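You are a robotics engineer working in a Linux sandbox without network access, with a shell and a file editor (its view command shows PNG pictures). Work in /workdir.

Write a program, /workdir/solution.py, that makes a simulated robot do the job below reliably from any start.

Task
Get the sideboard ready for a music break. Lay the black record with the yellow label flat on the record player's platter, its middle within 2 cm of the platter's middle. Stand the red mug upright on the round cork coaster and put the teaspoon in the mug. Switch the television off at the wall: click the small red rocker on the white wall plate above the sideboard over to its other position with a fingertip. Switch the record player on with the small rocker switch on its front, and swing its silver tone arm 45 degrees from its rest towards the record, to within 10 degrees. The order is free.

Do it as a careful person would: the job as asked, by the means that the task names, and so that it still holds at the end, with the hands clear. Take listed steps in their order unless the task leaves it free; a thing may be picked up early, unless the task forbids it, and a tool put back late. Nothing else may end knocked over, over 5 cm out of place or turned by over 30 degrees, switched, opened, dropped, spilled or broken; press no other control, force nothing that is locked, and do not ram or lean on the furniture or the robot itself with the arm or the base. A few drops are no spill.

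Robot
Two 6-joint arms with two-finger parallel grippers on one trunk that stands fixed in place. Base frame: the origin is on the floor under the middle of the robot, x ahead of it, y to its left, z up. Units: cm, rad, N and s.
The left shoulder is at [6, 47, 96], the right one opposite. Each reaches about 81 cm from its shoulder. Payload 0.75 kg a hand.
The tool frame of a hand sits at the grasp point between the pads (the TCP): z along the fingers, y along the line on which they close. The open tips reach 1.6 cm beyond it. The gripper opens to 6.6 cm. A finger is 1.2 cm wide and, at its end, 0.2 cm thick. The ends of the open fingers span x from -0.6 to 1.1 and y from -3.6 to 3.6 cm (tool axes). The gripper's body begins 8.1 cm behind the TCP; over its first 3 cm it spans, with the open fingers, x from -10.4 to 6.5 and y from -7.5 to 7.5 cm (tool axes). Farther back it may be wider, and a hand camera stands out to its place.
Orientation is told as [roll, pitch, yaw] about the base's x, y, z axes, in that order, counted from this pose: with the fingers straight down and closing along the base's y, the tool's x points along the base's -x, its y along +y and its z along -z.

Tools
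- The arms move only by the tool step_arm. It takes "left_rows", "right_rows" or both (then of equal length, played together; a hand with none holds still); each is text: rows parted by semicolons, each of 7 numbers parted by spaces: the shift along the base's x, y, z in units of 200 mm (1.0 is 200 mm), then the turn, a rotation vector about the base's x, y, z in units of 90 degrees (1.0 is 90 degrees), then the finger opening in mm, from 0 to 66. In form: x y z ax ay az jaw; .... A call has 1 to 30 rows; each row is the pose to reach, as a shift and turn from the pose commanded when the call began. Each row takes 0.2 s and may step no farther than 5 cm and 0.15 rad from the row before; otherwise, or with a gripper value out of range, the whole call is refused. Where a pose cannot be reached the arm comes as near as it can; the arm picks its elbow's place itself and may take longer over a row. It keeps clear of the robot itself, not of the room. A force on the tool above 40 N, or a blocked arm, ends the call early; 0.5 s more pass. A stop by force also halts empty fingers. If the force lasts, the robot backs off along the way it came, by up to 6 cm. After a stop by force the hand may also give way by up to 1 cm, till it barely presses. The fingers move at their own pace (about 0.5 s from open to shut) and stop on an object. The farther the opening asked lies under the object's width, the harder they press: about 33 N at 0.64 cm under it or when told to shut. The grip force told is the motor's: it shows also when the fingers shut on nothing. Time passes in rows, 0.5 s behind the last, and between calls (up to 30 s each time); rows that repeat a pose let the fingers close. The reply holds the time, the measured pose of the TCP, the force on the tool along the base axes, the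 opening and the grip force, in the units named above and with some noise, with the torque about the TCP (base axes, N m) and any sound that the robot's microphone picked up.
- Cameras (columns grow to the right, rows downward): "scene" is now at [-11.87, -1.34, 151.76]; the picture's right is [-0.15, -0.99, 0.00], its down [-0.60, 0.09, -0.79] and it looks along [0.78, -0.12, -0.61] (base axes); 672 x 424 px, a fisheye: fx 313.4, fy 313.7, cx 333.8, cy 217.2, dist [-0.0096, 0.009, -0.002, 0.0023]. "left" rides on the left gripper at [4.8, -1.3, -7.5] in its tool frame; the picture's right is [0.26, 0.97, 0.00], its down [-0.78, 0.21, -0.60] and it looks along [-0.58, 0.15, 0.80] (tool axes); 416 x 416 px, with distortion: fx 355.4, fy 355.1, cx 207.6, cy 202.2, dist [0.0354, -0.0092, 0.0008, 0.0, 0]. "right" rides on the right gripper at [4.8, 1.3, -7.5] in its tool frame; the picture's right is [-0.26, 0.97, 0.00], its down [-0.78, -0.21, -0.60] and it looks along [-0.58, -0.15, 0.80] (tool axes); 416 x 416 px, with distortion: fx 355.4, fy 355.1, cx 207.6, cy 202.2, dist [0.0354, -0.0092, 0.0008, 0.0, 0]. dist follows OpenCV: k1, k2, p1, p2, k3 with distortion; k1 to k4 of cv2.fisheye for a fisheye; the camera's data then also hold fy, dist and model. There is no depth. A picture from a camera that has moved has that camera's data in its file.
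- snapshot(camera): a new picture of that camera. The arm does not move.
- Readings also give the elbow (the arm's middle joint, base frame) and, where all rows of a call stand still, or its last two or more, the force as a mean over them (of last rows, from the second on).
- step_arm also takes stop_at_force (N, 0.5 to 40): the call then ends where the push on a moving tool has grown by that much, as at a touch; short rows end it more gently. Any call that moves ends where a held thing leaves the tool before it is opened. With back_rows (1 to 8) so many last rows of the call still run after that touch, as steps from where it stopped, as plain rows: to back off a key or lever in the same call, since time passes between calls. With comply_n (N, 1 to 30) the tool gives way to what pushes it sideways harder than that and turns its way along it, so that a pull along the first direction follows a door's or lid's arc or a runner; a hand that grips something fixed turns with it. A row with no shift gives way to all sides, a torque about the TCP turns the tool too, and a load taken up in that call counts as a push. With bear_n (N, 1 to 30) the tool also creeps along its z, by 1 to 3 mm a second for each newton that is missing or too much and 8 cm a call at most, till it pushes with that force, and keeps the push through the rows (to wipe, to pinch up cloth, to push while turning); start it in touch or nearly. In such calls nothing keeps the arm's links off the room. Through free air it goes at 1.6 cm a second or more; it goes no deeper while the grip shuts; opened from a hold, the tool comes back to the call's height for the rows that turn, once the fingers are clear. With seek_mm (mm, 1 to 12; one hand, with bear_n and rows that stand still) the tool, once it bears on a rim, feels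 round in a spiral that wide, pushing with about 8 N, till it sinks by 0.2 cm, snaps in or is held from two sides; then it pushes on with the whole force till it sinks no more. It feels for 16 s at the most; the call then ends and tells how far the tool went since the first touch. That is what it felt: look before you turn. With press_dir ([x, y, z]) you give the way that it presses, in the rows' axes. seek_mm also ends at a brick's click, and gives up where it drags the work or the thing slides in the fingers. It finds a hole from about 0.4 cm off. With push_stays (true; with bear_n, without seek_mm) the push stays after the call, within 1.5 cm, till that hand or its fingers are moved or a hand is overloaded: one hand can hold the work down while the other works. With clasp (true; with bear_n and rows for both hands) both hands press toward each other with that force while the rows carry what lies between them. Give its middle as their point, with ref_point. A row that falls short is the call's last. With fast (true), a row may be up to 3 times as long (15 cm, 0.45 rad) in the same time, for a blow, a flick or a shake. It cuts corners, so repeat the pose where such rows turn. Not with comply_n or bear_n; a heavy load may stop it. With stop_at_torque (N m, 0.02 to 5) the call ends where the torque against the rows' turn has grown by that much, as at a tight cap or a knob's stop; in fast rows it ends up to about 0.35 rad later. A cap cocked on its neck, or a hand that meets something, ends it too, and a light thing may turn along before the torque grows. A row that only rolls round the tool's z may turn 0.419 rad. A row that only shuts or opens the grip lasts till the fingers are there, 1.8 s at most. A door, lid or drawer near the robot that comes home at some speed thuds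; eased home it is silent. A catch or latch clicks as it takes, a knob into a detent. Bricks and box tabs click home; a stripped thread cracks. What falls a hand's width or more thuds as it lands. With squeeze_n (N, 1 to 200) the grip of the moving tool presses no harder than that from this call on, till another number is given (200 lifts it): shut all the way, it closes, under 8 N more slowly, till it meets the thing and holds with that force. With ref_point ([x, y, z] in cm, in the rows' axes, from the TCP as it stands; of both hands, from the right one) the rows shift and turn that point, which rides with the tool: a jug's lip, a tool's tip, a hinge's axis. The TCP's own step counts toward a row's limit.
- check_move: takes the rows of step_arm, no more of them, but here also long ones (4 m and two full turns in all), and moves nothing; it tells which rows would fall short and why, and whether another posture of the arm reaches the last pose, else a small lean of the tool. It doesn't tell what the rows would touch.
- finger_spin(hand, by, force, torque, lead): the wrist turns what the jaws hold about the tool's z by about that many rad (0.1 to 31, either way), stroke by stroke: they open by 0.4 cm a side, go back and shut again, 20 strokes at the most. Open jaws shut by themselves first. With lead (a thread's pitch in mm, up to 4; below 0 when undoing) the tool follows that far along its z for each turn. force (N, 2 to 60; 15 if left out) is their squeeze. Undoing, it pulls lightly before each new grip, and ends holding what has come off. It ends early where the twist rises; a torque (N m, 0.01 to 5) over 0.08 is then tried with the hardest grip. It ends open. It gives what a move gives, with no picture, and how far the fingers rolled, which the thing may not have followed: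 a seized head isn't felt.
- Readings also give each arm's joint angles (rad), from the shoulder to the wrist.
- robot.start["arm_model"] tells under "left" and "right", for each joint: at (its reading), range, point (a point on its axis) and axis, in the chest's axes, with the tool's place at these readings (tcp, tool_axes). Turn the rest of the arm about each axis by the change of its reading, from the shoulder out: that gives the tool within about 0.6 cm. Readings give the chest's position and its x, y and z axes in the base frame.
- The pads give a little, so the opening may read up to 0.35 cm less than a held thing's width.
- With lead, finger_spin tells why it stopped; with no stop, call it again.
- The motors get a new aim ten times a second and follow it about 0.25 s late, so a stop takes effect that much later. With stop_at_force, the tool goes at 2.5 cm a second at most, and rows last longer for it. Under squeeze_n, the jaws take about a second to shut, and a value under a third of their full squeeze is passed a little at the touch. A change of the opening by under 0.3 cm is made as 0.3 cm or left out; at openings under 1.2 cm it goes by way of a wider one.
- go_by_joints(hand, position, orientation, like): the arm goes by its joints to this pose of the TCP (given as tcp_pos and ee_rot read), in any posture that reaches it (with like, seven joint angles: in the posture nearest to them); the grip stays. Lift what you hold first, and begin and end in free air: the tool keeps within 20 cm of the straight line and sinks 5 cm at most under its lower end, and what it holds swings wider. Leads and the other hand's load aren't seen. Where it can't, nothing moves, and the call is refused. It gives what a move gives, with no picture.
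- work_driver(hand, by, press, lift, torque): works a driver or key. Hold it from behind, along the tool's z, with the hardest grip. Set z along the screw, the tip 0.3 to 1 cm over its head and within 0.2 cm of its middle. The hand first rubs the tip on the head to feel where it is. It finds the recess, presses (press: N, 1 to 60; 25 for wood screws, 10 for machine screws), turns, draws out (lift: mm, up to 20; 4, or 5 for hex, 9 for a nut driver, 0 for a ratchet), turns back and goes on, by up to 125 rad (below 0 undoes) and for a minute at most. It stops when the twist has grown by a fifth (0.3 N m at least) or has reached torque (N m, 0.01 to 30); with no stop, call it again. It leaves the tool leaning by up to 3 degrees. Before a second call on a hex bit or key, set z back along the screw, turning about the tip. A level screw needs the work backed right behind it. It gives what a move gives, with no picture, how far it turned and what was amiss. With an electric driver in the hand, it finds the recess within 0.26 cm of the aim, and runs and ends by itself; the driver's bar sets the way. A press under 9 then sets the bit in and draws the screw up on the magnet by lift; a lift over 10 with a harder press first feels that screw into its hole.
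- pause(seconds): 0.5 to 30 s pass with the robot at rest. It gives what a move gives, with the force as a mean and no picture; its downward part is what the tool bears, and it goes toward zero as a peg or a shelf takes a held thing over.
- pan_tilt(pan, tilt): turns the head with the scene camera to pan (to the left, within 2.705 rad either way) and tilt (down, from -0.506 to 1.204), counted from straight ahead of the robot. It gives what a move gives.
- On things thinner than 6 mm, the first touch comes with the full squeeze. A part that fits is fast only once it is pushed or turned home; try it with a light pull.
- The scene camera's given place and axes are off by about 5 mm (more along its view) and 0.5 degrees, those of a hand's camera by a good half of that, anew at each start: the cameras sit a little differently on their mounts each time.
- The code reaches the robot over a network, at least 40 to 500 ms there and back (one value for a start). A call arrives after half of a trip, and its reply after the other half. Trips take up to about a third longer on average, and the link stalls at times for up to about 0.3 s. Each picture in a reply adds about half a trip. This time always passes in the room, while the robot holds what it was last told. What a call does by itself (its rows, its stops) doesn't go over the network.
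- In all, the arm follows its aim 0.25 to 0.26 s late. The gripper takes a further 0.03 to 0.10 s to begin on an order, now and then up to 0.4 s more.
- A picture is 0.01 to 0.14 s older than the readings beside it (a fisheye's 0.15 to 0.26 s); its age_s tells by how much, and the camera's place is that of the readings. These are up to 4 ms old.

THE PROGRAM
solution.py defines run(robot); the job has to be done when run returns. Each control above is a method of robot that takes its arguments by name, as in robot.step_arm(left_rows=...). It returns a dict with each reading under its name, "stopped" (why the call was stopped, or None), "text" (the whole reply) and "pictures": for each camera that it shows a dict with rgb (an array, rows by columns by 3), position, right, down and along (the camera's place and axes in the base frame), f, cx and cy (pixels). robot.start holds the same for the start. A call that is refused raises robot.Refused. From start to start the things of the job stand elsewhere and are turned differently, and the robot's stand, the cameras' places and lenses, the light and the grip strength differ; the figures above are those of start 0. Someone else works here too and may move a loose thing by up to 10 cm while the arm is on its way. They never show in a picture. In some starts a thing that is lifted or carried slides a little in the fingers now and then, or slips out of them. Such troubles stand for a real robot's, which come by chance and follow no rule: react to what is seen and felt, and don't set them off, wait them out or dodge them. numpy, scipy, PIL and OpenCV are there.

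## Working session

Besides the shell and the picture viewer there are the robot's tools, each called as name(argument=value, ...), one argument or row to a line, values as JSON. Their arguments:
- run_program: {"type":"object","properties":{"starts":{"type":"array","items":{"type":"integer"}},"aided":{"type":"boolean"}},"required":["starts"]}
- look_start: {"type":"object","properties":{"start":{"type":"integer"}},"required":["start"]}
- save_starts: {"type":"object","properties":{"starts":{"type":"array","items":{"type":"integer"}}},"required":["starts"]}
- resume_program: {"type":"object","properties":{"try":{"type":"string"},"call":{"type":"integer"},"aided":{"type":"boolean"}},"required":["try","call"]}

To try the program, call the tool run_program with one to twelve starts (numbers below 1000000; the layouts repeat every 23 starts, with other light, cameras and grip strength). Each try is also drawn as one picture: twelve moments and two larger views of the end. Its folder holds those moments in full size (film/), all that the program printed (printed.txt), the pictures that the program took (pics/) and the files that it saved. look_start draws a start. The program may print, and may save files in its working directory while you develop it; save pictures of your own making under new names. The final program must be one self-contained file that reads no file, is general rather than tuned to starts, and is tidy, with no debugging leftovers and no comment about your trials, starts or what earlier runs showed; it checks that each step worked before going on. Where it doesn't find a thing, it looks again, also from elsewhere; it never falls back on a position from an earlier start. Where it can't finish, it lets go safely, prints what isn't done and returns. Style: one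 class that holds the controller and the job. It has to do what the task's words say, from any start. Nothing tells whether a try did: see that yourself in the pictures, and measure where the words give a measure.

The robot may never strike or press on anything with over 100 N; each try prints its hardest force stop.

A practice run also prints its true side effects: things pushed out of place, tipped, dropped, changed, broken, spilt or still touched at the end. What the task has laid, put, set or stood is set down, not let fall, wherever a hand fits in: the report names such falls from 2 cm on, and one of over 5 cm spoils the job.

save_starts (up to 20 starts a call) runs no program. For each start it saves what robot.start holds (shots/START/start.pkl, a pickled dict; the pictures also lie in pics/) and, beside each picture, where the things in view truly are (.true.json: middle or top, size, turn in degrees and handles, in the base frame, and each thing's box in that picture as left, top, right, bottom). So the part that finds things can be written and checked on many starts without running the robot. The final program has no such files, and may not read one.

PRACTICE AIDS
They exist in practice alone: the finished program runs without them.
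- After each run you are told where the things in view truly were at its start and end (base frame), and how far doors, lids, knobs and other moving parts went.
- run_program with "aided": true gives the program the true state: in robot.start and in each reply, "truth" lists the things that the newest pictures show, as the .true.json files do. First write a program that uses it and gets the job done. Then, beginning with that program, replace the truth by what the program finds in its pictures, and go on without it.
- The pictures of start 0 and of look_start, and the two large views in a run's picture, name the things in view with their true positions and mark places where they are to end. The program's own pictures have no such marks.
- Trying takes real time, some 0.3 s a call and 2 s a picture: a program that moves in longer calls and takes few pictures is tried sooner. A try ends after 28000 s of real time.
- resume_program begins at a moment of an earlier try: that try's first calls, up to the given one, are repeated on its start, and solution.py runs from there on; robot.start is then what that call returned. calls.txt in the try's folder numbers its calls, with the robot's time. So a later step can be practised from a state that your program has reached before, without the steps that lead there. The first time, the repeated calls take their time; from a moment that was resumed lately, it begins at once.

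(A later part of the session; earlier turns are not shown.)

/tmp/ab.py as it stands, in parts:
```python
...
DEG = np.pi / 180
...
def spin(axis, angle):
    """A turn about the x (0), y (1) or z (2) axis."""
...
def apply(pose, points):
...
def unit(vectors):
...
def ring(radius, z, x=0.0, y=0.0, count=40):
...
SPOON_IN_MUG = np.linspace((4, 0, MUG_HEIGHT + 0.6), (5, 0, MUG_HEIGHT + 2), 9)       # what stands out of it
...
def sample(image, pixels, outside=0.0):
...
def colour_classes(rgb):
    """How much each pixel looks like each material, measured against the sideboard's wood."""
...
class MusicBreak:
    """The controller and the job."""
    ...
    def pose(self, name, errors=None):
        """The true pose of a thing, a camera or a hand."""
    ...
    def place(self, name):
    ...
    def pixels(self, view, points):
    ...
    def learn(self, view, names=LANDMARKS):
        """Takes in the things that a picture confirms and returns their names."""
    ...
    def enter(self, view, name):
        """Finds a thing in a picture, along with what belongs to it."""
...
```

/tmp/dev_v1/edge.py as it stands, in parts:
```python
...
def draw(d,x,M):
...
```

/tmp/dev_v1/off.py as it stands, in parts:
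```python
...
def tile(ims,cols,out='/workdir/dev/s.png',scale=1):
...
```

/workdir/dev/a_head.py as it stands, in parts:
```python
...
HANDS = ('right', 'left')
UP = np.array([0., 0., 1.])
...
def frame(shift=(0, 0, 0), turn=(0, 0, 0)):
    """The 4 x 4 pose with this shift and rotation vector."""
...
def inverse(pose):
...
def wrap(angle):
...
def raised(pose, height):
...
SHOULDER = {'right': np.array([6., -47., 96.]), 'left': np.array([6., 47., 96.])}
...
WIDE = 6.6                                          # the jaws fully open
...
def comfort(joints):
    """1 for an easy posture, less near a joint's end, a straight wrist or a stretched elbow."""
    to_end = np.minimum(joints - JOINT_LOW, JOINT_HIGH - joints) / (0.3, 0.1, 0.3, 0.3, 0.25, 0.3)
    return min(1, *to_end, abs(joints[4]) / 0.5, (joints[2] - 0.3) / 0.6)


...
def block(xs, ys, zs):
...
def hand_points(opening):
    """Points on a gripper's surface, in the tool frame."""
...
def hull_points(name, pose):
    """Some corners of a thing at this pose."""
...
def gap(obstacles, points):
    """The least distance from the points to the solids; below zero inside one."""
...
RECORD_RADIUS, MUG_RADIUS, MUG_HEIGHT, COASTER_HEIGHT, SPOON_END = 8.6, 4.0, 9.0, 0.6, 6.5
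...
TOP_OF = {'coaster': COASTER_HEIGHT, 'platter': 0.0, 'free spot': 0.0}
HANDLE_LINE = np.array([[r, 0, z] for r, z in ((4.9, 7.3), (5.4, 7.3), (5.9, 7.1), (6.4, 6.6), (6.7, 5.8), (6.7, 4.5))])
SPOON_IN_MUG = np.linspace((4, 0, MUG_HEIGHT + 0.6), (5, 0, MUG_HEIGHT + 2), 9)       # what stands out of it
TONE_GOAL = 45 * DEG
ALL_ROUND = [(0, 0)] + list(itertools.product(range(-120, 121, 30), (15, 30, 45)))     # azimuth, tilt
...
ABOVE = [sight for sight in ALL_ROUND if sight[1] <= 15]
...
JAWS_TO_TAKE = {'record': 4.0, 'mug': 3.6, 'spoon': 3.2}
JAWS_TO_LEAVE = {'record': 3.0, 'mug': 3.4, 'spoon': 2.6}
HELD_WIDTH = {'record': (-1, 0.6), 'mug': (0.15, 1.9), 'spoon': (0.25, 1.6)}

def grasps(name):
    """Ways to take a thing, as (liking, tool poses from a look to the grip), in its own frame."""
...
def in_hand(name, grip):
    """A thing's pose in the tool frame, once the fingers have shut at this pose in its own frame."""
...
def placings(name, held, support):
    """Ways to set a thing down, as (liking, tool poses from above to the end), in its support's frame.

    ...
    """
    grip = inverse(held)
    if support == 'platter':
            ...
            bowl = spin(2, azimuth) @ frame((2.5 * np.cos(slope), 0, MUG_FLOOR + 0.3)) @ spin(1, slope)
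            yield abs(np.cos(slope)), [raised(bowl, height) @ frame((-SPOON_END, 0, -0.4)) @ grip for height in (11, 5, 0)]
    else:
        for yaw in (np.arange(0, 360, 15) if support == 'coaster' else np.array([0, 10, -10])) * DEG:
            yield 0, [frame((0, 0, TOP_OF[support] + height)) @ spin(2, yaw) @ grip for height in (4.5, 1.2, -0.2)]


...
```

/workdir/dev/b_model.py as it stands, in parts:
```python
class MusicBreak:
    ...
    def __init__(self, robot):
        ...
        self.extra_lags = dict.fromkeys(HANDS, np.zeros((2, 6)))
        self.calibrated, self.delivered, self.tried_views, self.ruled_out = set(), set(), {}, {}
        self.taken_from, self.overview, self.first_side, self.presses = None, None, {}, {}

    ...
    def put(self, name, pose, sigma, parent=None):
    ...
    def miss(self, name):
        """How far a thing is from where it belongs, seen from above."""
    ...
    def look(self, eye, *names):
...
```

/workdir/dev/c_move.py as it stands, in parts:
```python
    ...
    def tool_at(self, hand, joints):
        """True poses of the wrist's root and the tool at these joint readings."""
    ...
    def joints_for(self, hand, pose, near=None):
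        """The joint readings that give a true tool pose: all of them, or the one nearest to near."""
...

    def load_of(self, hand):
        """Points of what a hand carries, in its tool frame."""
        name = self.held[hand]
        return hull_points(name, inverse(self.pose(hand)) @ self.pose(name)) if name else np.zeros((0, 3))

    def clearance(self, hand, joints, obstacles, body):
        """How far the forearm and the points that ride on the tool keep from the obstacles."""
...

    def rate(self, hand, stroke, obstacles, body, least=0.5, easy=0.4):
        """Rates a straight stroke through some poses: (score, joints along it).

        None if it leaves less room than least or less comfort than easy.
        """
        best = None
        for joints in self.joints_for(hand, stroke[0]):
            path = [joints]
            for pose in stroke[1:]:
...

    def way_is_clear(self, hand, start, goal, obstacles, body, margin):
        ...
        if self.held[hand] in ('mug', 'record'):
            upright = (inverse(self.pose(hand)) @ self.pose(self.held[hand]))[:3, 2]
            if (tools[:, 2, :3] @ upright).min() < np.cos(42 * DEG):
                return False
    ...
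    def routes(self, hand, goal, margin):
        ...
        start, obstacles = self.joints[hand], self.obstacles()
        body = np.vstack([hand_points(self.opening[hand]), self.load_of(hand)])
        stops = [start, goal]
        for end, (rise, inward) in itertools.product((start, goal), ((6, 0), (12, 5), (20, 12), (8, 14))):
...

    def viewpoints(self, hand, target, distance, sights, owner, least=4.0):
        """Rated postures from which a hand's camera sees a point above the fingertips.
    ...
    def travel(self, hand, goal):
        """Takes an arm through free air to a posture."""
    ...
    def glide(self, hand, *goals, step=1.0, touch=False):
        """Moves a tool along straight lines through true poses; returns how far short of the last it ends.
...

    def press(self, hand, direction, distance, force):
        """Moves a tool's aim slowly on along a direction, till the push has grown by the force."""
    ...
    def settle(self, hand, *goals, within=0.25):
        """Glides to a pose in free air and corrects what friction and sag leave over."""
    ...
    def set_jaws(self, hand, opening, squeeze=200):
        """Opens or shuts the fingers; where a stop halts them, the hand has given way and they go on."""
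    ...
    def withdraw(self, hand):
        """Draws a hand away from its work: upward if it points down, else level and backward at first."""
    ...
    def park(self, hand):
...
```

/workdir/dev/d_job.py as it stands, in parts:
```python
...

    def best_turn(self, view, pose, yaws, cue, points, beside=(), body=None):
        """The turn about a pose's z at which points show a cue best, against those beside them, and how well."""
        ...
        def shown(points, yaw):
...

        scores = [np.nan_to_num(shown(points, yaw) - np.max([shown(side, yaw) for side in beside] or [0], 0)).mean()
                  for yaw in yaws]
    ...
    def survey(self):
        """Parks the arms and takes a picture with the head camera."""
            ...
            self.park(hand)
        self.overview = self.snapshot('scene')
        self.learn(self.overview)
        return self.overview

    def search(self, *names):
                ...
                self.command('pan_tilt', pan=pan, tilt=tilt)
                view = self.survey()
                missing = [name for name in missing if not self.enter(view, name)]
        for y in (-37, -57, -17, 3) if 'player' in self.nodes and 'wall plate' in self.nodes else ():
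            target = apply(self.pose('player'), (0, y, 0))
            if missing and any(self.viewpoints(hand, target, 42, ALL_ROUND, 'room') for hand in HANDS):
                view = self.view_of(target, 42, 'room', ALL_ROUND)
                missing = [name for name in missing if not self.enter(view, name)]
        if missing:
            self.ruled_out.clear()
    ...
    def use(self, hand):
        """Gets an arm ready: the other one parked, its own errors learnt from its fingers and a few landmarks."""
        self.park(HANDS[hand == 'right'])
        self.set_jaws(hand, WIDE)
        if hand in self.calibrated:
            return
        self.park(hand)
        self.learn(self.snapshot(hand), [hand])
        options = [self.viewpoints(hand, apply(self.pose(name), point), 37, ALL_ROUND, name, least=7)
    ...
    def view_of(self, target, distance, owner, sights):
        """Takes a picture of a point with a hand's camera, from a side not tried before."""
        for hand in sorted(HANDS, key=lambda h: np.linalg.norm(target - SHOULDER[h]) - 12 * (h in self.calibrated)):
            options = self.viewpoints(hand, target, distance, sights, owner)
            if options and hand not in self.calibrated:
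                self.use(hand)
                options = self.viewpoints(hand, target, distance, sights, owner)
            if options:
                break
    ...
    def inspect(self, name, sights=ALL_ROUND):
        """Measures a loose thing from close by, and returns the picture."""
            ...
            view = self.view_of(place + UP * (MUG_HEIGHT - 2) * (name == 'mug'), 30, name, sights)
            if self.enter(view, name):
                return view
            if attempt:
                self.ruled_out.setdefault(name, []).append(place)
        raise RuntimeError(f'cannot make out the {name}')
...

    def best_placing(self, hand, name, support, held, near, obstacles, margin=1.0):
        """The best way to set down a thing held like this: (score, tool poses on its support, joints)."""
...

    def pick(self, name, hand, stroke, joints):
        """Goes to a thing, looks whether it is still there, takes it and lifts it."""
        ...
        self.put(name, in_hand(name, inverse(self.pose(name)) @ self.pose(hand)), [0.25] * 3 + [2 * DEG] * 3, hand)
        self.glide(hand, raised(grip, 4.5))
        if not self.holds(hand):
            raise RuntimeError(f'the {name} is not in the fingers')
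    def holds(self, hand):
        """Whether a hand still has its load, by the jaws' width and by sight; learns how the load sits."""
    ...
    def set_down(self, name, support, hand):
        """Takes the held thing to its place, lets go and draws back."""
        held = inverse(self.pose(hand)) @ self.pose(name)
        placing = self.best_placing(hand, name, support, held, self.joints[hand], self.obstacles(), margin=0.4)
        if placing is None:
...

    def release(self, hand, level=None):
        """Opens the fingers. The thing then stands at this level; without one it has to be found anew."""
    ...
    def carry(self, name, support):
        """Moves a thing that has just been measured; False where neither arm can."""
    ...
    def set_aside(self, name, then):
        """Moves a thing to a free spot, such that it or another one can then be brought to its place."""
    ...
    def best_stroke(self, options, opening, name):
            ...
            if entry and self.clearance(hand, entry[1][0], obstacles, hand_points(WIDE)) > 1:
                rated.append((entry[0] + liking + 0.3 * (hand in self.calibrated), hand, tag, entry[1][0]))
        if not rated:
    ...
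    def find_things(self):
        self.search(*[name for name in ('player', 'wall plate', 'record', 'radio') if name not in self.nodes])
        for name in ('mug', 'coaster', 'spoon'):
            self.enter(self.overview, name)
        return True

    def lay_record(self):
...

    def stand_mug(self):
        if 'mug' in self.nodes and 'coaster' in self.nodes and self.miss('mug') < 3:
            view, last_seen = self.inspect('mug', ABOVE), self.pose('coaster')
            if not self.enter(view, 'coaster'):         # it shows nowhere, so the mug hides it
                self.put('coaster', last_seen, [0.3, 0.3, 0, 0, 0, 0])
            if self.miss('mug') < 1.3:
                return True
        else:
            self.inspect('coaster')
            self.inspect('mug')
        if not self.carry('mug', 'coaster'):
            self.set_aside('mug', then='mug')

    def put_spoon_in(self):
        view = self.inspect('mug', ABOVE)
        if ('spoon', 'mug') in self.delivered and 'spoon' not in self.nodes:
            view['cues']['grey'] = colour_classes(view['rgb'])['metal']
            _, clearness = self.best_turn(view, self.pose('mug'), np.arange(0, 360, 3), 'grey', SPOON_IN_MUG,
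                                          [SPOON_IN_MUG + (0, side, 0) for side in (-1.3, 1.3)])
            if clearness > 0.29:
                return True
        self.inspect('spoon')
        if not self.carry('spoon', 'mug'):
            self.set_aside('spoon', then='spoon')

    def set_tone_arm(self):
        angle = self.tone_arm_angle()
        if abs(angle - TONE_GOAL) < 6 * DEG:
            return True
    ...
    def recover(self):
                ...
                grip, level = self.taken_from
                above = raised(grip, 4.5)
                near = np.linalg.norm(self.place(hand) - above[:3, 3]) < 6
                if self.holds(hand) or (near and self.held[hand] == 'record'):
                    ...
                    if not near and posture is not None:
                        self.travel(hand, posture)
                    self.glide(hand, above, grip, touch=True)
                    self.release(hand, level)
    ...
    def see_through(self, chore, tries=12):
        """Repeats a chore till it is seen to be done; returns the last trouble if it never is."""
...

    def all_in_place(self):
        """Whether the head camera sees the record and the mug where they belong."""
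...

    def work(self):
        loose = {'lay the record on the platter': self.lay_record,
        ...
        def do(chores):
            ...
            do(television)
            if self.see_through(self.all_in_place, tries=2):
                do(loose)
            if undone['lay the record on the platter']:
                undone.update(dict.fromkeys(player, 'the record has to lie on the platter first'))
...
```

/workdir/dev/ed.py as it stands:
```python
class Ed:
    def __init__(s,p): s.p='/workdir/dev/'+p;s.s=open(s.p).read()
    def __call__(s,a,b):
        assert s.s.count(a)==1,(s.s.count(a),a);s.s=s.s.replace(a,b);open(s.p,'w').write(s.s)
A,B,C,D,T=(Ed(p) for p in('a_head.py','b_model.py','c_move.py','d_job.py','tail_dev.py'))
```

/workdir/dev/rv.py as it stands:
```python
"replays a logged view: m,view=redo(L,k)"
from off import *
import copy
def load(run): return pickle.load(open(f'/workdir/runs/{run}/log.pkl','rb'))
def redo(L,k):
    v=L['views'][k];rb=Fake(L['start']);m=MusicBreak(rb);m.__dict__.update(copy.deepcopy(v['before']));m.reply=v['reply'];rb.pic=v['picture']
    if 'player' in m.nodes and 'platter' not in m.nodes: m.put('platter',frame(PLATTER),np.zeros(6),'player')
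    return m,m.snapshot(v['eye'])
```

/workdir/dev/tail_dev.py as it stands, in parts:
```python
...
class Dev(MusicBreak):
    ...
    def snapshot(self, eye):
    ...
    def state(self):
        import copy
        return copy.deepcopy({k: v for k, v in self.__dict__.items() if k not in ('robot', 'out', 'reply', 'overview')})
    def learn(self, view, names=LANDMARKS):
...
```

```bash
cd /workdir/dev && export OMP_NUM_THREADS=1 OPENBLAS_NUM_THREADS=1 && cat > k22.py <<'E'
from rv import *
V=[]
for f in sorted(glob.glob('/workdir/runs/01[45]_*')):
    run=f.split('/')[-1];L=load(run);lines=open(f+'/trace.txt').read().split('\n')
    ks=[int(l.split()[2]) for l in lines if ' find ' in l and ' mug True' in l]
    for k in ks:
        w=L['views'][k]
        if w['eye']=='scene': continue
        T={t['name']:t for t in w['reply'].get('truth',[])}
        m,v=redo(L,k);m.learn(v)
        if not m.enter(v,'mug'): continue
        full=('spoon','mug') in m.delivered
        V.append([run,k,full,{a:b for a,b in m.__dict__.items() if a not in('robot','overview')},{a:v[a] for a in('eye','camera','picture','free')}])
pickle.dump(V,open('mugs.pkl','wb'));print(len(V),[(v[0][-3:],v[1]) for v in V if v[2]])
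E
python k22.py; cat > k23.py <<'E'
from rv import *
V=pickle.load(open('mugs.pkl','rb'));ims=[];seen={}
for run,k,full,d,v in V:
    if not full: continue
    seen[run]=seen.get(run,0)+1
    if seen[run]>1 and '209' not in run or seen[run]>3: continue
    m=MusicBreak.__new__(MusicBreak);m.__dict__.update(d)
    c=m.pixels(v,apply(m.pose('mug'),(0,0,9)));im=draw(v)
    im=cv2.getRectSubPix(im,(220,220),tuple(map(float,c)));cv2.putText(im,f'{run[-3:]} {k}',(4,16),0,.5,(0,255,255),1);ims.append(im)
tile(ims,6)
E
python k23.py
```

```text
104 [('119', 30), ('122', 30), ('124', 30), ('127', 39), ('136', 31), ('200', 31), ('201', 52), ('201', 74), ('201', 75), ('202', 30), ('202', 47), ('203', 34), ('203', 70), ('203', 75), ('203', 76), ('204', 30), ('205', 33), ('206', 42), ('208', 39), ('209', 53), ('209', 60), ('209', 68), ('209', 75), ('209', 81), ('209', 85), ('209', 88), ('209', 91), ('209', 94), ('209', 112), ('210', 30), ('210', 37), ('210', 38), ('211', 34)]
```

View /workdir/dev/s.png

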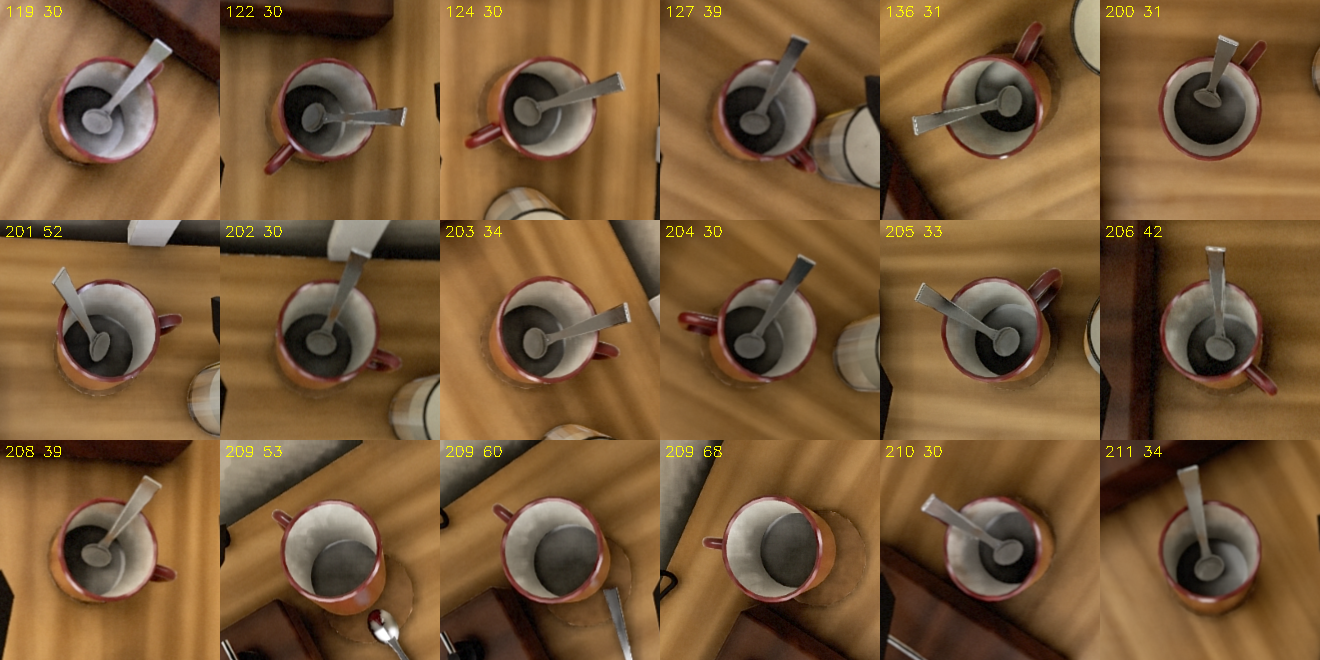

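```bash
cd /workdir/dev && export OMP_NUM_THREADS=1 OPENBLAS_NUM_THREADS=1 && cat > k24.py <<'E'
from rv import *
V=pickle.load(open('mugs.pkl','rb'));W=[]
for run,k,full,d,v in V:
    m=MusicBreak.__new__(MusicBreak);m.__dict__.update(d)
    rgb=cv2.GaussianBlur(v['picture']['rgb'].astype(np.float32),(0,0),.7);v['rgb']=rgb
    tilt=np.degrees(np.arccos(-m.pose(v['camera'])[2,2]))
    sight=unit(apply(m.pose('mug'),(0,0,9))-m.place(v['camera']));tilt=np.degrees(np.arccos(-sight[2]))
    if tilt>25: continue
    r,g,b=np.moveaxis(rgb,-1,0)
    v['cues']={'grey':colour_classes(rgb)['metal'],'ratio':(b-r)/(b+r+10),'rg':(g-r)/(g+r+10)}
    W.append((run[-3:],k,full and '209' not in run,m,v))
def prof(m,v,cue,pts,side):
    out=[]
    for yaw in np.arange(0,360,2):
        P=m.pose('mug')@spin(2,yaw*DEG);f=lambda p:sample(v['cues'][cue],m.pixels(v,apply(P,p)))
        out.append((f(pts)-np.maximum(*[f(apply(spin(2,s*side/np.hypot(*pts[:,:2].mean(0))),pts)) for s in(-1,1)])).mean())
    return np.array(out)
rim=np.linspace((3.75,0,9),(3.95,0,9),3)
res={}
for run,k,t,m,v in W:
    R={c:prof(m,v,c,rim,1.2) for c in('rg','ratio')}
    for on,o in dict(a=SPOON_IN_MUG,b=np.linspace((4.2,0,9.9),(4.8,0,11.2),7)).items():
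      for oc in('grey','ratio'):
        O=prof(m,v,oc,o,1.3)
        res.setdefault((on,oc,'only'),[]).append((t,O.max(),run,k))
        for rc in R:
            rr=ndimage.maximum_filter1d(R[rc],5,mode='wrap')
            res.setdefault((on,oc,rc),[]).append((t,np.sqrt(np.maximum(O,0)*np.maximum(rr,0)).max(),run,k))
for key,r in res.items():
    p=sorted(x[1:] for x in r if x[0]);n=sorted(x[1:] for x in r if not x[0])
    print(key,len(p),len(n),[('%.2f'%a,b,c) for a,b,c in p[:3]],'|',[('%.2f'%a,b,c) for a,b,c in n[-3:]])
E
python k24.py | tr -d "'"
```

```text
(a, grey, only) 22 79 [(0.66, 202, 30), (0.76, 202, 47), (0.95, 210, 38)] | [(0.86, 122, 23), (0.87, 205, 18), (0.87, 136, 24)]
(a, grey, rg) 22 79 [(0.32, 202, 30), (0.34, 202, 47), (0.36, 210, 38)] | [(0.38, 206, 29), (0.46, 122, 24), (0.48, 122, 23)]
(a, grey, ratio) 22 79 [(0.34, 202, 30), (0.36, 202, 47), (0.36, 200, 31)] | [(0.45, 206, 24), (0.57, 122, 24), (0.59, 122, 23)]
(a, ratio, only) 22 79 [(0.27, 202, 30), (0.29, 203, 75), (0.31, 202, 47)] | [(0.33, 206, 29), (0.35, 122, 24), (0.38, 122, 23)]
(a, ratio, rg) 22 79 [(0.20, 202, 30), (0.22, 202, 47), (0.22, 203, 76)] | [(0.26, 206, 29), (0.31, 122, 24), (0.32, 122, 23)]
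(a, ratio, ratio) 22 79 [(0.21, 202, 30), (0.23, 202, 47), (0.24, 200, 31)] | [(0.30, 206, 24), (0.38, 122, 24), (0.39, 122, 23)]
(b, grey, only) 22 79 [(0.62, 202, 30), (0.75, 202, 47), (0.96, 210, 38)] | [(0.95, 205, 18), (0.98, 136, 24), (0.99, 136, 23)]
(b, grey, rg) 22 79 [(0.31, 202, 30), (0.32, 202, 47), (0.36, 210, 38)] | [(0.40, 206, 24), (0.43, 122, 24), (0.45, 122, 23)]
(b, grey, ratio) 22 79 [(0.33, 202, 30), (0.34, 202, 47), (0.36, 200, 31)] | [(0.52, 206, 24), (0.52, 122, 24), (0.55, 122, 23)]
(b, ratio, only) 22 79 [(0.24, 202, 30), (0.28, 203, 75), (0.30, 202, 47)] | [(0.34, 136, 23), (0.35, 122, 23), (0.35, 206, 29)]
(b, ratio, rg) 22 79 [(0.20, 202, 30), (0.21, 202, 47), (0.22, 210, 38)] | [(0.27, 206, 29), (0.30, 122, 24), (0.31, 122, 23)]
(b, ratio, ratio) 22 79 [(0.20, 202, 30), (0.22, 202, 47), (0.24, 210, 38)] | [(0.31, 206, 29), (0.36, 122, 24), (0.38, 122, 23)]
```

```bash
cd /workdir/dev && export OMP_NUM_THREADS=1 OPENBLAS_NUM_THREADS=1 && cat > k25.py <<'E'
from rv import *
V=pickle.load(open('mugs.pkl','rb'));ims=[]
want=[tuple(a.split(':')) for a in sys.argv[1:]]
for run,k,full,d,v in V:
    if (run[-3:],str(k)) not in want: continue
    m=MusicBreak.__new__(MusicBreak);m.__dict__.update(d)
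    c=m.pixels(v,apply(m.pose('mug'),(0,0,9)));im=draw(v)
    for p in m.pixels(v,apply(m.pose('mug'),ring(3.85,9,count=24))): cv2.circle(im,tuple(np.rint(p).astype(int)),1,(0,255,0),-1)
    im=cv2.getRectSubPix(im,(220,220),tuple(map(float,c)));cv2.putText(im,f'{run[-3:]} {k}',(4,16),0,.5,(0,255,255),1);ims.append(im)
tile(ims,6)
E
python k25.py 122:23 122:24 205:18 136:24 206:24 206:29
```

```text
(no output)
```

View /workdir/dev/s.png

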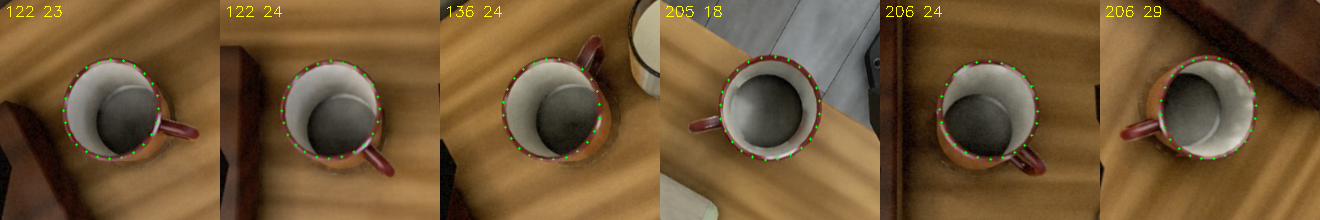

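```bash
cd /workdir/dev && export OMP_NUM_THREADS=1 OPENBLAS_NUM_THREADS=1 && cat > k24.py <<'E'
from rv import *
V=pickle.load(open('mugs.pkl','rb'));W=[]
for run,k,full,d,v in V:
    m=MusicBreak.__new__(MusicBreak);m.__dict__.update(d)
    rgb=cv2.GaussianBlur(v['picture']['rgb'].astype(np.float32),(0,0),.7);v['rgb']=rgb
    sight=unit(apply(m.pose('mug'),(0,0,9))-m.place(v['camera']));tilt=np.degrees(np.arccos(-sight[2]))
    if tilt>25: continue
    r,g,b=np.moveaxis(rgb,-1,0);g2=np.minimum(g,b)/(r+10)
    v['cues']={'grey':colour_classes(rgb)['metal'],'sat':rgb.min(-1)/(rgb.max(-1)+10),'satc':np.minimum(rgb.min(-1)/(rgb.max(-1)+10),.65)}
    W.append((run[-3:],k,full and '209' not in run,m,v))
def prof(m,v,cue,pts,side):
    P=np.array([m.pose('mug')@spin(2,yaw*DEG) for yaw in np.arange(0,360,2)])
    f=lambda p:sample(v['cues'][cue],m.pixels(v,np.einsum('yij,nj->yni',P[:,:3,:3],p)+P[:,None,:3,3]))
    return f(pts)-np.maximum(*[f(pts+(0,s*side,0)) for s in(-1,1)])
res={}
for run,k,t,m,v in W:
    for on,o in dict(a=SPOON_IN_MUG,b=np.linspace((3.85,0,9.2),(5,0,11.4),9),c=np.linspace((3.85,0,9.2),(4.7,0,11),9),d=np.linspace((3.85,0,9.2),(5.3,0,11.5),9)).items():
      for oc in v['cues']:
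        O=prof(m,v,oc,o,1.25)
        for agg,f in dict(mean=O.mean(1),min=O.min(1),p25=np.percentile(O,25,axis=1)).items():
            res.setdefault((on,oc,agg),[]).append((t,ndimage.gaussian_filter1d(f,1.5,mode='wrap').max(),run,k))
out=[]
for key,r in res.items():
    p=sorted(x[1:] for x in r if x[0]);n=sorted(x[1:] for x in r if not x[0])
    out.append(((p[0][0]-n[-1][0])/p[10][0],key,[('%.2f'%a,b,c) for a,b,c in p[:3]+p[10:11]],'|',[('%.2f'%a,b,c) for a,b,c in n[-3:]]))
for o in sorted(out)[-7:]: print('%.2f'%o[0],*o[1:])
E
python k24.py | tr -d "'"
```

```text
0.01 (c, satc, mean) [(0.28, 203, 75), (0.30, 202, 30), (0.31, 203, 76), (0.35, 205, 33)] | [(0.25, 206, 29), (0.26, 136, 23), (0.27, 205, 18)]
0.01 (b, grey, mean) [(0.50, 202, 30), (0.62, 202, 47), (0.86, 119, 30), (0.96, 124, 30)] | [(0.46, 122, 24), (0.46, 206, 29), (0.49, 122, 23)]
0.02 (c, sat, p25) [(0.22, 203, 75), (0.24, 210, 38), (0.24, 203, 34), (0.36, 122, 30)] | [(0.16, 136, 24), (0.19, 205, 18), (0.21, 136, 23)]
0.02 (c, satc, p25) [(0.22, 203, 75), (0.24, 210, 38), (0.24, 203, 34), (0.33, 205, 33)] | [(0.16, 136, 24), (0.19, 205, 18), (0.21, 136, 23)]
0.03 (a, grey, mean) [(0.51, 202, 30), (0.65, 202, 47), (0.88, 210, 38), (0.96, 208, 39)] | [(0.45, 210, 18), (0.47, 209, 53), (0.48, 205, 18)]
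0.11 (c, grey, mean) [(0.71, 202, 30), (0.79, 202, 47), (0.89, 119, 30), (0.97, 203, 75)] | [(0.58, 122, 23), (0.59, 211, 23), (0.60, 201, 36)]
0.40 (c, grey, p25) [(0.67, 202, 30), (0.84, 119, 30), (0.92, 200, 31), (0.97, 206, 42)] | [(0.20, 206, 29), (0.21, 205, 18), (0.28, 206, 36)]
```

```bash
cd /workdir/dev && export OMP_NUM_THREADS=1 OPENBLAS_NUM_THREADS=1 && python - <<'E'
from rv import *
L=load('015_start209');n=0
for i,(c,k,r) in enumerate(L['log']):
    if r['stopped'] and 'limit' in r['stopped']:
        n+=1
        if n in(1,2,3,12,21,22): print(i,r['t'],r['left_tcp_pos'],r['left_ft_force'],r['left_gripper_width'],r['left_joint angles'],r['stopped'][:16],k['left_rows'].split(';')[-1][:30],len(k['left_rows'].split(';')),[l for l in r['text'].split('\n') if 'so far' in l])
for run in ('009_start2','011_start2'):
  L=load(run)
  for i,(c,k,r) in enumerate(L['log']):
    h='left'
    if c=='step_arm' and 'left_rows' in k and .3<r['left_gripper_width']<1 : print(run,i,r['left_tcp_pos'],r['left_ft_force'],r['left_gripper_width'],r['left_joint angles'][3],r['stopped'])
E
grep -n ">> pick\|>> set_\|!!" ../runs/015_start209/trace.txt | head -20 | cut -c1-90
```

```text
206 521.0 [34.86, 1.05, 70.77] [1.7, -4.0, -0.6] 1.98 [1.08, 0.946, 0.0, 1.293, -0.274, 0.782, 1.061] stopped in row 1 0.00000 0.00000 0.00000 0.0000 1 ['stops so far: 1, the hardest at 40 N']
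270 831.2 [61.0, 6.19, 78.12] [-22.5, 14.4, 2.5] 0.45 [0.595, 1.103, 0.0, 0.785, 0.23, 0.71, -0.436] stopped in row 5  -0.01097 0.01476 0.35815 0.00 6 ['stops so far: 2, the hardest at 40 N']
271 833.7 [60.82, 6.49, 78.13] [-13.3, 8.6, 0.2] 0.45 [0.595, 1.098, 0.0, 0.785, 0.211, 0.731, -0.419] stopped in row 5  0.01935 0.00975 -0.07549 -0.0 12 ['stops so far: 3, the hardest at 40 N']
280 858.3 [60.48, 6.82, 78.42] [-13.5, 9.2, -0.1] 0.45 [0.595, 1.087, 0.0, 0.789, 0.195, 0.763, -0.396] stopped in row 6  0.02144 -0.02713 -0.09754 -0. 11 ['stops so far: 12, the hardest at 40 N']
289 883.5 [60.61, 6.72, 78.97] [-3.6, 2.1, -0.8] 0.45 [0.593, 1.075, 0.0, 0.799, 0.209, 0.75, -0.408] stopped in row 8  0.04405 -0.02697 -0.07508 -0. 12 ['stops so far: 21, the hardest at 40 N']
290 886.2 [60.29, 6.95, 78.3] [-12.9, 8.5, -0.5] 0.45 [0.597, 1.068, 0.0, 0.836, 0.201, 0.724, -0.412] stopped in row 6  0.03075 -0.02680 -0.11895 -0. 11 ['stops so far: 22, the hardest at 40 N']
009_start2 25 [41.19, 29.73, 78.62] [-5.2, 2.5, 10.4] 0.54 2.169 None
009_start2 315 [45.18, 19.75, 80.11] [-0.4, 1.6, 5.7] 0.73 1.794 None
009_start2 316 [49.41, 30.62, 80.12] [-14.9, 2.7, 3.3] 0.73 1.84 None
011_start2 25 [43.18, 36.48, 78.82] [-6.5, 0.9, 12.0] 0.41 2.581 None
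011_start2 94 [39.15, 4.12, 77.27] [-6.5, 13.5, 3.8] 0.76 1.642 None
011_start2 95 [38.85, 4.55, 81.16] [8.7, -13.5, -12.7] 0.73 1.653 None
011_start2 97 [59.51, 4.8, 79.2] [-16.8, 12.9, 2.9] 0.73 0.862 None
011_start2 98 [59.51, 4.89, 77.77] [-6.7, 4.3, 3.7] 0.73 0.867 None
011_start2 161 [44.95, 20.34, 80.01] [-3.6, 0.8, 4.6] 0.73 1.805 None
011_start2 162 [49.53, 31.07, 80.02] [-13.4, 3.4, 1.0] 0.7 1.836 None
30:[24] >> pick record left
53:[60] >> set_down record platter left
89:[89] >> set_aside mug
92:[94] >> pick mug right
107:[110] >> set_down mug free spot right
109:[113] !! RuntimeError('the right arm was stopped (right hand): the held thing left the
134:[132] >> set_aside mug
137:[136] >> pick mug right
152:[151] >> set_down mug free spot right
184:[178] >> pick mug left
198:[192] >> set_down mug coaster left
241:[220] >> set_aside spoon
244:[225] >> pick spoon right
261:[242] >> set_down spoon free spot right
293:[267] >> pick spoon left
305:[283] !! RuntimeError('the left arm was stopped in row 6 (left hand): the held thing l
328:[298] >> pick spoon left
342:[312] >> set_down spoon mug left
380:[349] >> pick spoon left
395:[362] >> set_down spoon mug left
```

```bash
cd /workdir/dev && mkdir -p old5 && cp a_head.py b_model.py c_move.py d_job.py tail_dev.py old5/ && cat > /tmp/e1.py <<'E'
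import sys; sys.path.insert(0,'/workdir/dev')
from ed import *
A("(joints[2] - 0.3) / 0.6)", "(joints[2] - 0.45) / 0.7)")
A("SPOON_IN_MUG = np.linspace((4, 0, MUG_HEIGHT + 0.6), (5, 0, MUG_HEIGHT + 2), 9)       # what stands out of it",
  "SPOON_IN_MUG = np.linspace((3.85, 0, MUG_HEIGHT + 0.2), (4.7, 0, MUG_HEIGHT + 2), 9)      # its handle, from the rim on")
A("HELD_WIDTH = {", "LIFT = {'record': 4.5, 'mug': 3.0, 'spoon': 3.0}\nLEADS = {'mug': np.eye(4), 'spoon': frame((SPOON_END, 0, 0.4))}       # the point that is kept low in carrying\nHELD_WIDTH = {")
A("raised(bowl, height) @ frame((-SPOON_END, 0, -0.4)) @ grip for height in (11, 5, 0)]", "raised(bowl, height) @ inverse(LEADS[name]) @ grip for height in (11.5, 5, 0)]")
A("for height in (4.5, 1.2, -0.2)]\n", '''for height in (2.6, 1.2, -0.2)]


def track(start, via, goal):
    """Poses from start by way of a place to goal. They keep start's level and rise just short of the goal."""
    first, last = start[:3, 3], goal[:3, 3]
    rise, back = max(last[2] - first[2], 0), unit((via - last) * (1, 1, 0))
    corners = np.array([first, (*via[:2], first[2]), last + rise * (0.9 * back - UP), last + 0.7 * rise * back])
    walked = np.r_[0, np.cumsum(np.linalg.norm(np.diff(corners, axis=0), axis=1) + 1e-6)]
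    begin, end = (np.arctan2((-pose[0, 1], -pose[2, 0]), pose[[1, 2], [1, 2]]) for pose in (start, goal))
    poses = []
    for at in np.union1d(walked, np.linspace(0, walked[-1], 12))[1:]:
        yaw, pitch = begin + wrap(end - begin) * at / walked[-1]
        poses.append(frame([np.interp(at, walked, axis) for axis in corners.T]) @ spin(2, yaw) @ spin(1, pitch))
    return poses + [goal]
''')
B("self.calibrated, self.delivered, self.tried_views, self.ruled_out = set(), set(), {}, {}",
  "self.calibrated, self.measured, self.tried_views, self.ruled_out = set(), {}, {}, {}")
B("self.taken_from, self.overview, self.first_side, self.presses = None, None, {}, {}",
  "self.taken_from, self.first_side, self.presses = None, {}, {}")
C('''    def load_of(self, hand):
        """Points of what a hand carries, in its tool frame."""
        name = self.held[hand]
        return hull_points(name, inverse(self.pose(hand)) @ self.pose(name)) if name else np.zeros((0, 3))
''','''    def load_pose(self, hand):
        """The pose of what a hand carries, in its tool frame."""
        return inverse(self.pose(hand)) @ self.pose(self.held[hand])
''')
C('''least=0.5, easy=0.4):
        """Rates a straight stroke through some poses: (score, joints along it).
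''','''least=0.5, easy=0.4, start=None):
        """Rates a straight stroke through some poses, from any posture or from start: (score, joints along it).
''')
C('''        for joints in self.joints_for(hand, stroke[0]):
            path''','''        for joints in self.joints_for(hand, stroke[0]) if start is None else [start]:
            path''')
C('''            upright = (inverse(self.pose(hand)) @ self.pose(self.held[hand]))[:3, 2]
            if (tools[:, 2, :3] @ upright).min() < np.cos(42 * DEG):''','''            if (tools[:, 2, :3] @ self.load_pose(hand)[:3, 2]).min() < np.cos(42 * DEG):''')
C('''        body = np.vstack([hand_points(self.opening[hand]), self.load_of(hand)])
''','''        body = hand_points(self.opening[hand])
        if self.held[hand]:
            body = np.vstack([body, hull_points(self.held[hand], self.load_pose(hand))])
''')
C('''    def viewpoints(self''','''    def low_way(self, hand, name, held, start, goal, margin=1.0):
        """Tool poses that lead a load low over the sideboard from one posture to just short of another, or None."""
        if name not in LEADS:
            return None
        lead, obstacles = held @ LEADS[name], self.obstacles([name])
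        body = np.vstack([hand_points(1.0), hull_points(name, held)])
        first, last = (self.tool_at(hand, joints)[2] @ lead for joints in (start, goal))
        ends, ways = np.array([first[:3, 3], last[:3, 3]]), []
        for via in ends.mean(0) + block(*[np.arange(-12, 13, 4)] * 2, [0]):
            inward = via[0] - ends[:, 0].min()
            detour = np.linalg.norm((ends - via)[:, :2], axis=1).sum() - np.linalg.norm(np.diff(ends[:, :2], axis=0))
            if inward >= 0 and detour < 12:
                poses = [pose @ inverse(lead) for pose in track(first, via, last)]
                rated = self.rate(hand, poses, obstacles, body, 0.8 * margin, 0.4 * margin, start)
                if rated and abs(rated[1][-1] - goal).max() < 0.1:
                    ways.append((rated[0] + 0.04 * min(inward, 8) - 0.03 * detour, poses[:-1]))
        return max(ways, key=lambda way: way[0])[1] if ways else None

    def viewpoints(self''')
C('''    def press(self, hand, direction''','''    def bring(self, hand, goal):
        """Takes a load to a posture or just short of it; low, where it can, so that a slip does no harm."""
        way = self.low_way(hand, self.held[hand], self.load_pose(hand), self.joints[hand], goal, margin=0.4)
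        if way:
            self.settle(hand, *way)
        else:
            self.travel(hand, goal)

    def press(self, hand, direction''')
D("def best_turn(self, view, pose, yaws, cue, points, beside=(), body=None):","def best_turn(self, view, pose, yaws, cue, points, beside=(), body=None, measure=np.mean):")
D("scores = [np.nan_to_num(shown(points, yaw) - np.max([shown(side, yaw) for side in beside] or [0], 0)).mean()","scores = [measure(np.nan_to_num(shown(points, yaw) - np.max([shown(side, yaw) for side in beside] or [0], 0)))")
D('''        self.overview = self.snapshot('scene')
        self.learn(self.overview)
        return self.overview
''','''        view = self.snapshot('scene')
        self.learn(view)
        return view
''')
D('''        """Gets an arm ready: the other one parked, its own errors learnt from its fingers and a few landmarks."""
        self.park(HANDS[hand == 'right'])
        self.set_jaws(hand, WIDE)
        if hand in self.calibrated:
            return
        self.park(hand)
''','''        """Gets an arm ready: its fingers open and the other arm parked."""
        self.park(HANDS[hand == 'right'])
        self.set_jaws(hand, WIDE)

    def calibrate(self, hand):
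        """Learns an arm's own errors from its fingers and a few landmarks."""
        self.use(hand)
        self.park(hand)
''')
D('''np.linalg.norm(target - SHOULDER[h]) - 12 * (h in self.calibrated)):
            options = self.viewpoints(hand, target, distance, sights, owner)
            if options and hand not in self.calibrated:
                self.use(hand)
                options = self.viewpoints(hand, target, distance, sights, owner)
''','''np.linalg.norm(target - SHOULDER[h])):
            options = self.viewpoints(hand, target, distance, sights, owner)
''')
D('''            if self.enter(view, name):
                return view
''','''            if self.enter(view, name):
                self.measured[name] = self.pose(name)
                return view
''')
s=D.s;a=s.index("    def best_placing(");b=s.index("    def pick(")
D(s[a:b],'''    def ways_to_place(self, hand, name, support, held, near, margin=1.0):
        """Ways to set down a thing held like this, as (score, tool poses on its support, joints), best first."""
        base, body, obstacles = self.pose(support), hand_points(JAWS_TO_LEAVE[name]), self.obstacles([name])
        around, load = self.obstacles([name, support]), hull_points(name, held)
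        load = load[apply(inverse(held), load)[:, 2] > 0.5] if name == 'mug' else load[:0]
        ways = []
        for liking, stroke in placings(name, held, support):
            poses = [base @ pose for pose in stroke]
            rated = self.rate(hand, poses, obstacles, body[body[:, 2] < -0.5], 0.5 * margin, 0.4 * margin)
            if rated:
                room = min(gap(around, apply(pose, load)) for pose in poses) if len(load) else 1
                score = rated[0] + liking - 0.12 * np.linalg.norm(rated[1][0] - near) + min(room, 1)
                ways += [(score, stroke, rated[1][0])] if room > 0.2 * margin else []
        return sorted(ways, key=lambda way: -way[0])

    def plan(self, name, support):
        """The best way to take a thing so that it can be set down: (hand, tool poses on it, joints), or None."""
        pose, obstacles, picks = self.pose(name), self.obstacles([name]), []
        body = hand_points(JAWS_TO_TAKE[name])
        for hand, (liking, stroke) in itertools.product(HANDS, grasps(name)):
            rated = self.rate(hand, [pose @ p for p in stroke], obstacles, body[body[:, 2] < -0.5])
            if (rated and self.clearance(hand, rated[1][0], obstacles, hand_points(WIDE)) > 1
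                    and (name != 'mug' or comfort(rated[1][-1]) > 0.6)):
                picks.append((rated[0] + liking, hand, stroke, rated[1][0]))
        plans, good = [], 0
        for score, hand, stroke, joints in sorted(picks, key=lambda pick: -pick[0]):
            ways = self.ways_to_place(hand, name, support, in_hand(name, stroke[-1]), joints)
            plans += [(score + way[0], hand, stroke, joints, way[2]) for way in ways[:2]]
            good += bool(ways)
            if good == 25:
                break
        plans.sort(key=lambda plan: -plan[0])
        for _, hand, stroke, joints, goal in plans:
            lifted = self.joints_for(hand, raised(pose @ stroke[-1], LIFT[name]), joints)
            if lifted is not None and self.low_way(hand, name, in_hand(name, stroke[-1]), lifted, goal):
                return hand, stroke, joints
        return plans[0][1:4] if plans else None

''')
D("        self.glide(hand, raised(grip, 4.5))\n","        self.settle(hand, raised(grip, LIFT[name]), within=0.5)\n")
s=D.s;a=s.index("        held = inverse(self.pose(hand)) @ self.pose(name)\n        placing");b=s.index("    def release(")
D(s[a:b],'''        held, start = self.load_pose(hand), self.joints[hand]
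        ways = self.ways_to_place(hand, name, support, held, start, margin=0.4)
        if not ways:
            raise RuntimeError(f'there is no way to set the {name} down')
        low = (way for way in ways[:12] if self.low_way(hand, name, held, start, way[2], margin=0.4))
        _, stroke, posture = next(low, ways[0])
        self.bring(hand, posture)
        if not self.holds(hand):
            raise RuntimeError(f'the {name} has left the fingers')
        self.look('scene', name)
        above, near, end = [self.pose(support) @ pose @ held @ inverse(self.load_pose(hand)) for pose in stroke]
        self.settle(hand, above, near)
        self.glide(hand, end, step=0.5, touch=True)
        self.release(hand, self.place(support)[2] + TOP_OF[support] if support in TOP_OF else None)
        if support == 'platter':                # the lower finger sinks away from under the rim
            self.glide(hand, end, step=0.5, touch=True)
        self.withdraw(hand)

''')
D("entry[0] + liking + 0.3 * (hand in self.calibrated), hand","entry[0] + liking, hand")
D('''        for name in ('mug', 'coaster', 'spoon'):
            self.enter(self.overview, name)
        return True
''','''        view = self.survey()
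        for name in ('mug', 'coaster', 'spoon'):
            self.enter(view, name)
        for hand in reversed(HANDS):
            if hand not in self.calibrated:
                self.calibrate(hand)
        return True
''')
s=D.s;a=s.index("    def stand_mug(");b=s.index("    def set_tone_arm(")
D(s[a:b],'''    def stand_mug(self):
        if 'coaster' not in self.measured:
            self.inspect('coaster')
        view = self.inspect('mug', ABOVE if 'mug' in self.nodes and self.miss('mug') < 3 else ALL_ROUND)
        if self.miss('mug') < 8 and not self.enter(view, 'coaster'):    # it shows nowhere, so the mug hides it
            self.put('coaster', self.measured['coaster'], [0.3, 0.3, 0, 0, 0, 0])
        self.measured['coaster'] = self.pose('coaster')
        if self.miss('mug') < 1.3:
            return True
        if not self.carry('mug', 'coaster'):
            self.set_aside('mug', then='mug')

    def put_spoon_in(self):
        view = self.inspect('mug', ABOVE)
        view['cues']['grey'] = colour_classes(view['rgb'])['metal'] / 2
        _, clearness = self.best_turn(view, self.pose('mug'), np.arange(0, 360, 2), 'grey', SPOON_IN_MUG,
                                      [SPOON_IN_MUG + (0, side, 0) for side in (-1.25, 1.25)],
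                                      measure=lambda contrasts: np.percentile(contrasts, 25))
        if clearness > 0.23:
            return True
        if 'coaster' in self.nodes and self.miss('mug') > 1.8:
            self.stand_mug()
        else:
            self.inspect('spoon')
            if not self.carry('spoon', 'mug'):
                self.set_aside('spoon', then='spoon')

''')
D('''                above = raised(grip, 4.5)
''','''                above = raised(grip, LIFT[self.held[hand]])
''')
D('''                        self.travel(hand, posture)
                    self.glide(hand, above, grip''','''                        self.bring(hand, posture)
                    self.glide(hand, above, grip''')
s=D.s;a=s.index("    def all_in_place(");b=s.index("    def work(")
D(s[a:b],"")
D('''            if self.see_through(self.all_in_place, tries=2):
                do(loose)
''','''            do(loose)                           # nothing may have been disturbed meanwhile
''')
T("'robot', 'out', 'reply', 'overview'","'robot', 'out', 'reply'")
E
python /tmp/e1.py && grep -n "delivered\|overview\|load_of\|best_placing\|calibrated" a_head.py b_model.py c_move.py d_job.py
```

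```text
b_model.py:24:        self.calibrated, self.measured, self.tried_views, self.ruled_out = set(), {}, {}, {}
d_job.py:79:                return self.calibrated.add(hand)
d_job.py:372:            if hand not in self.calibrated:
```

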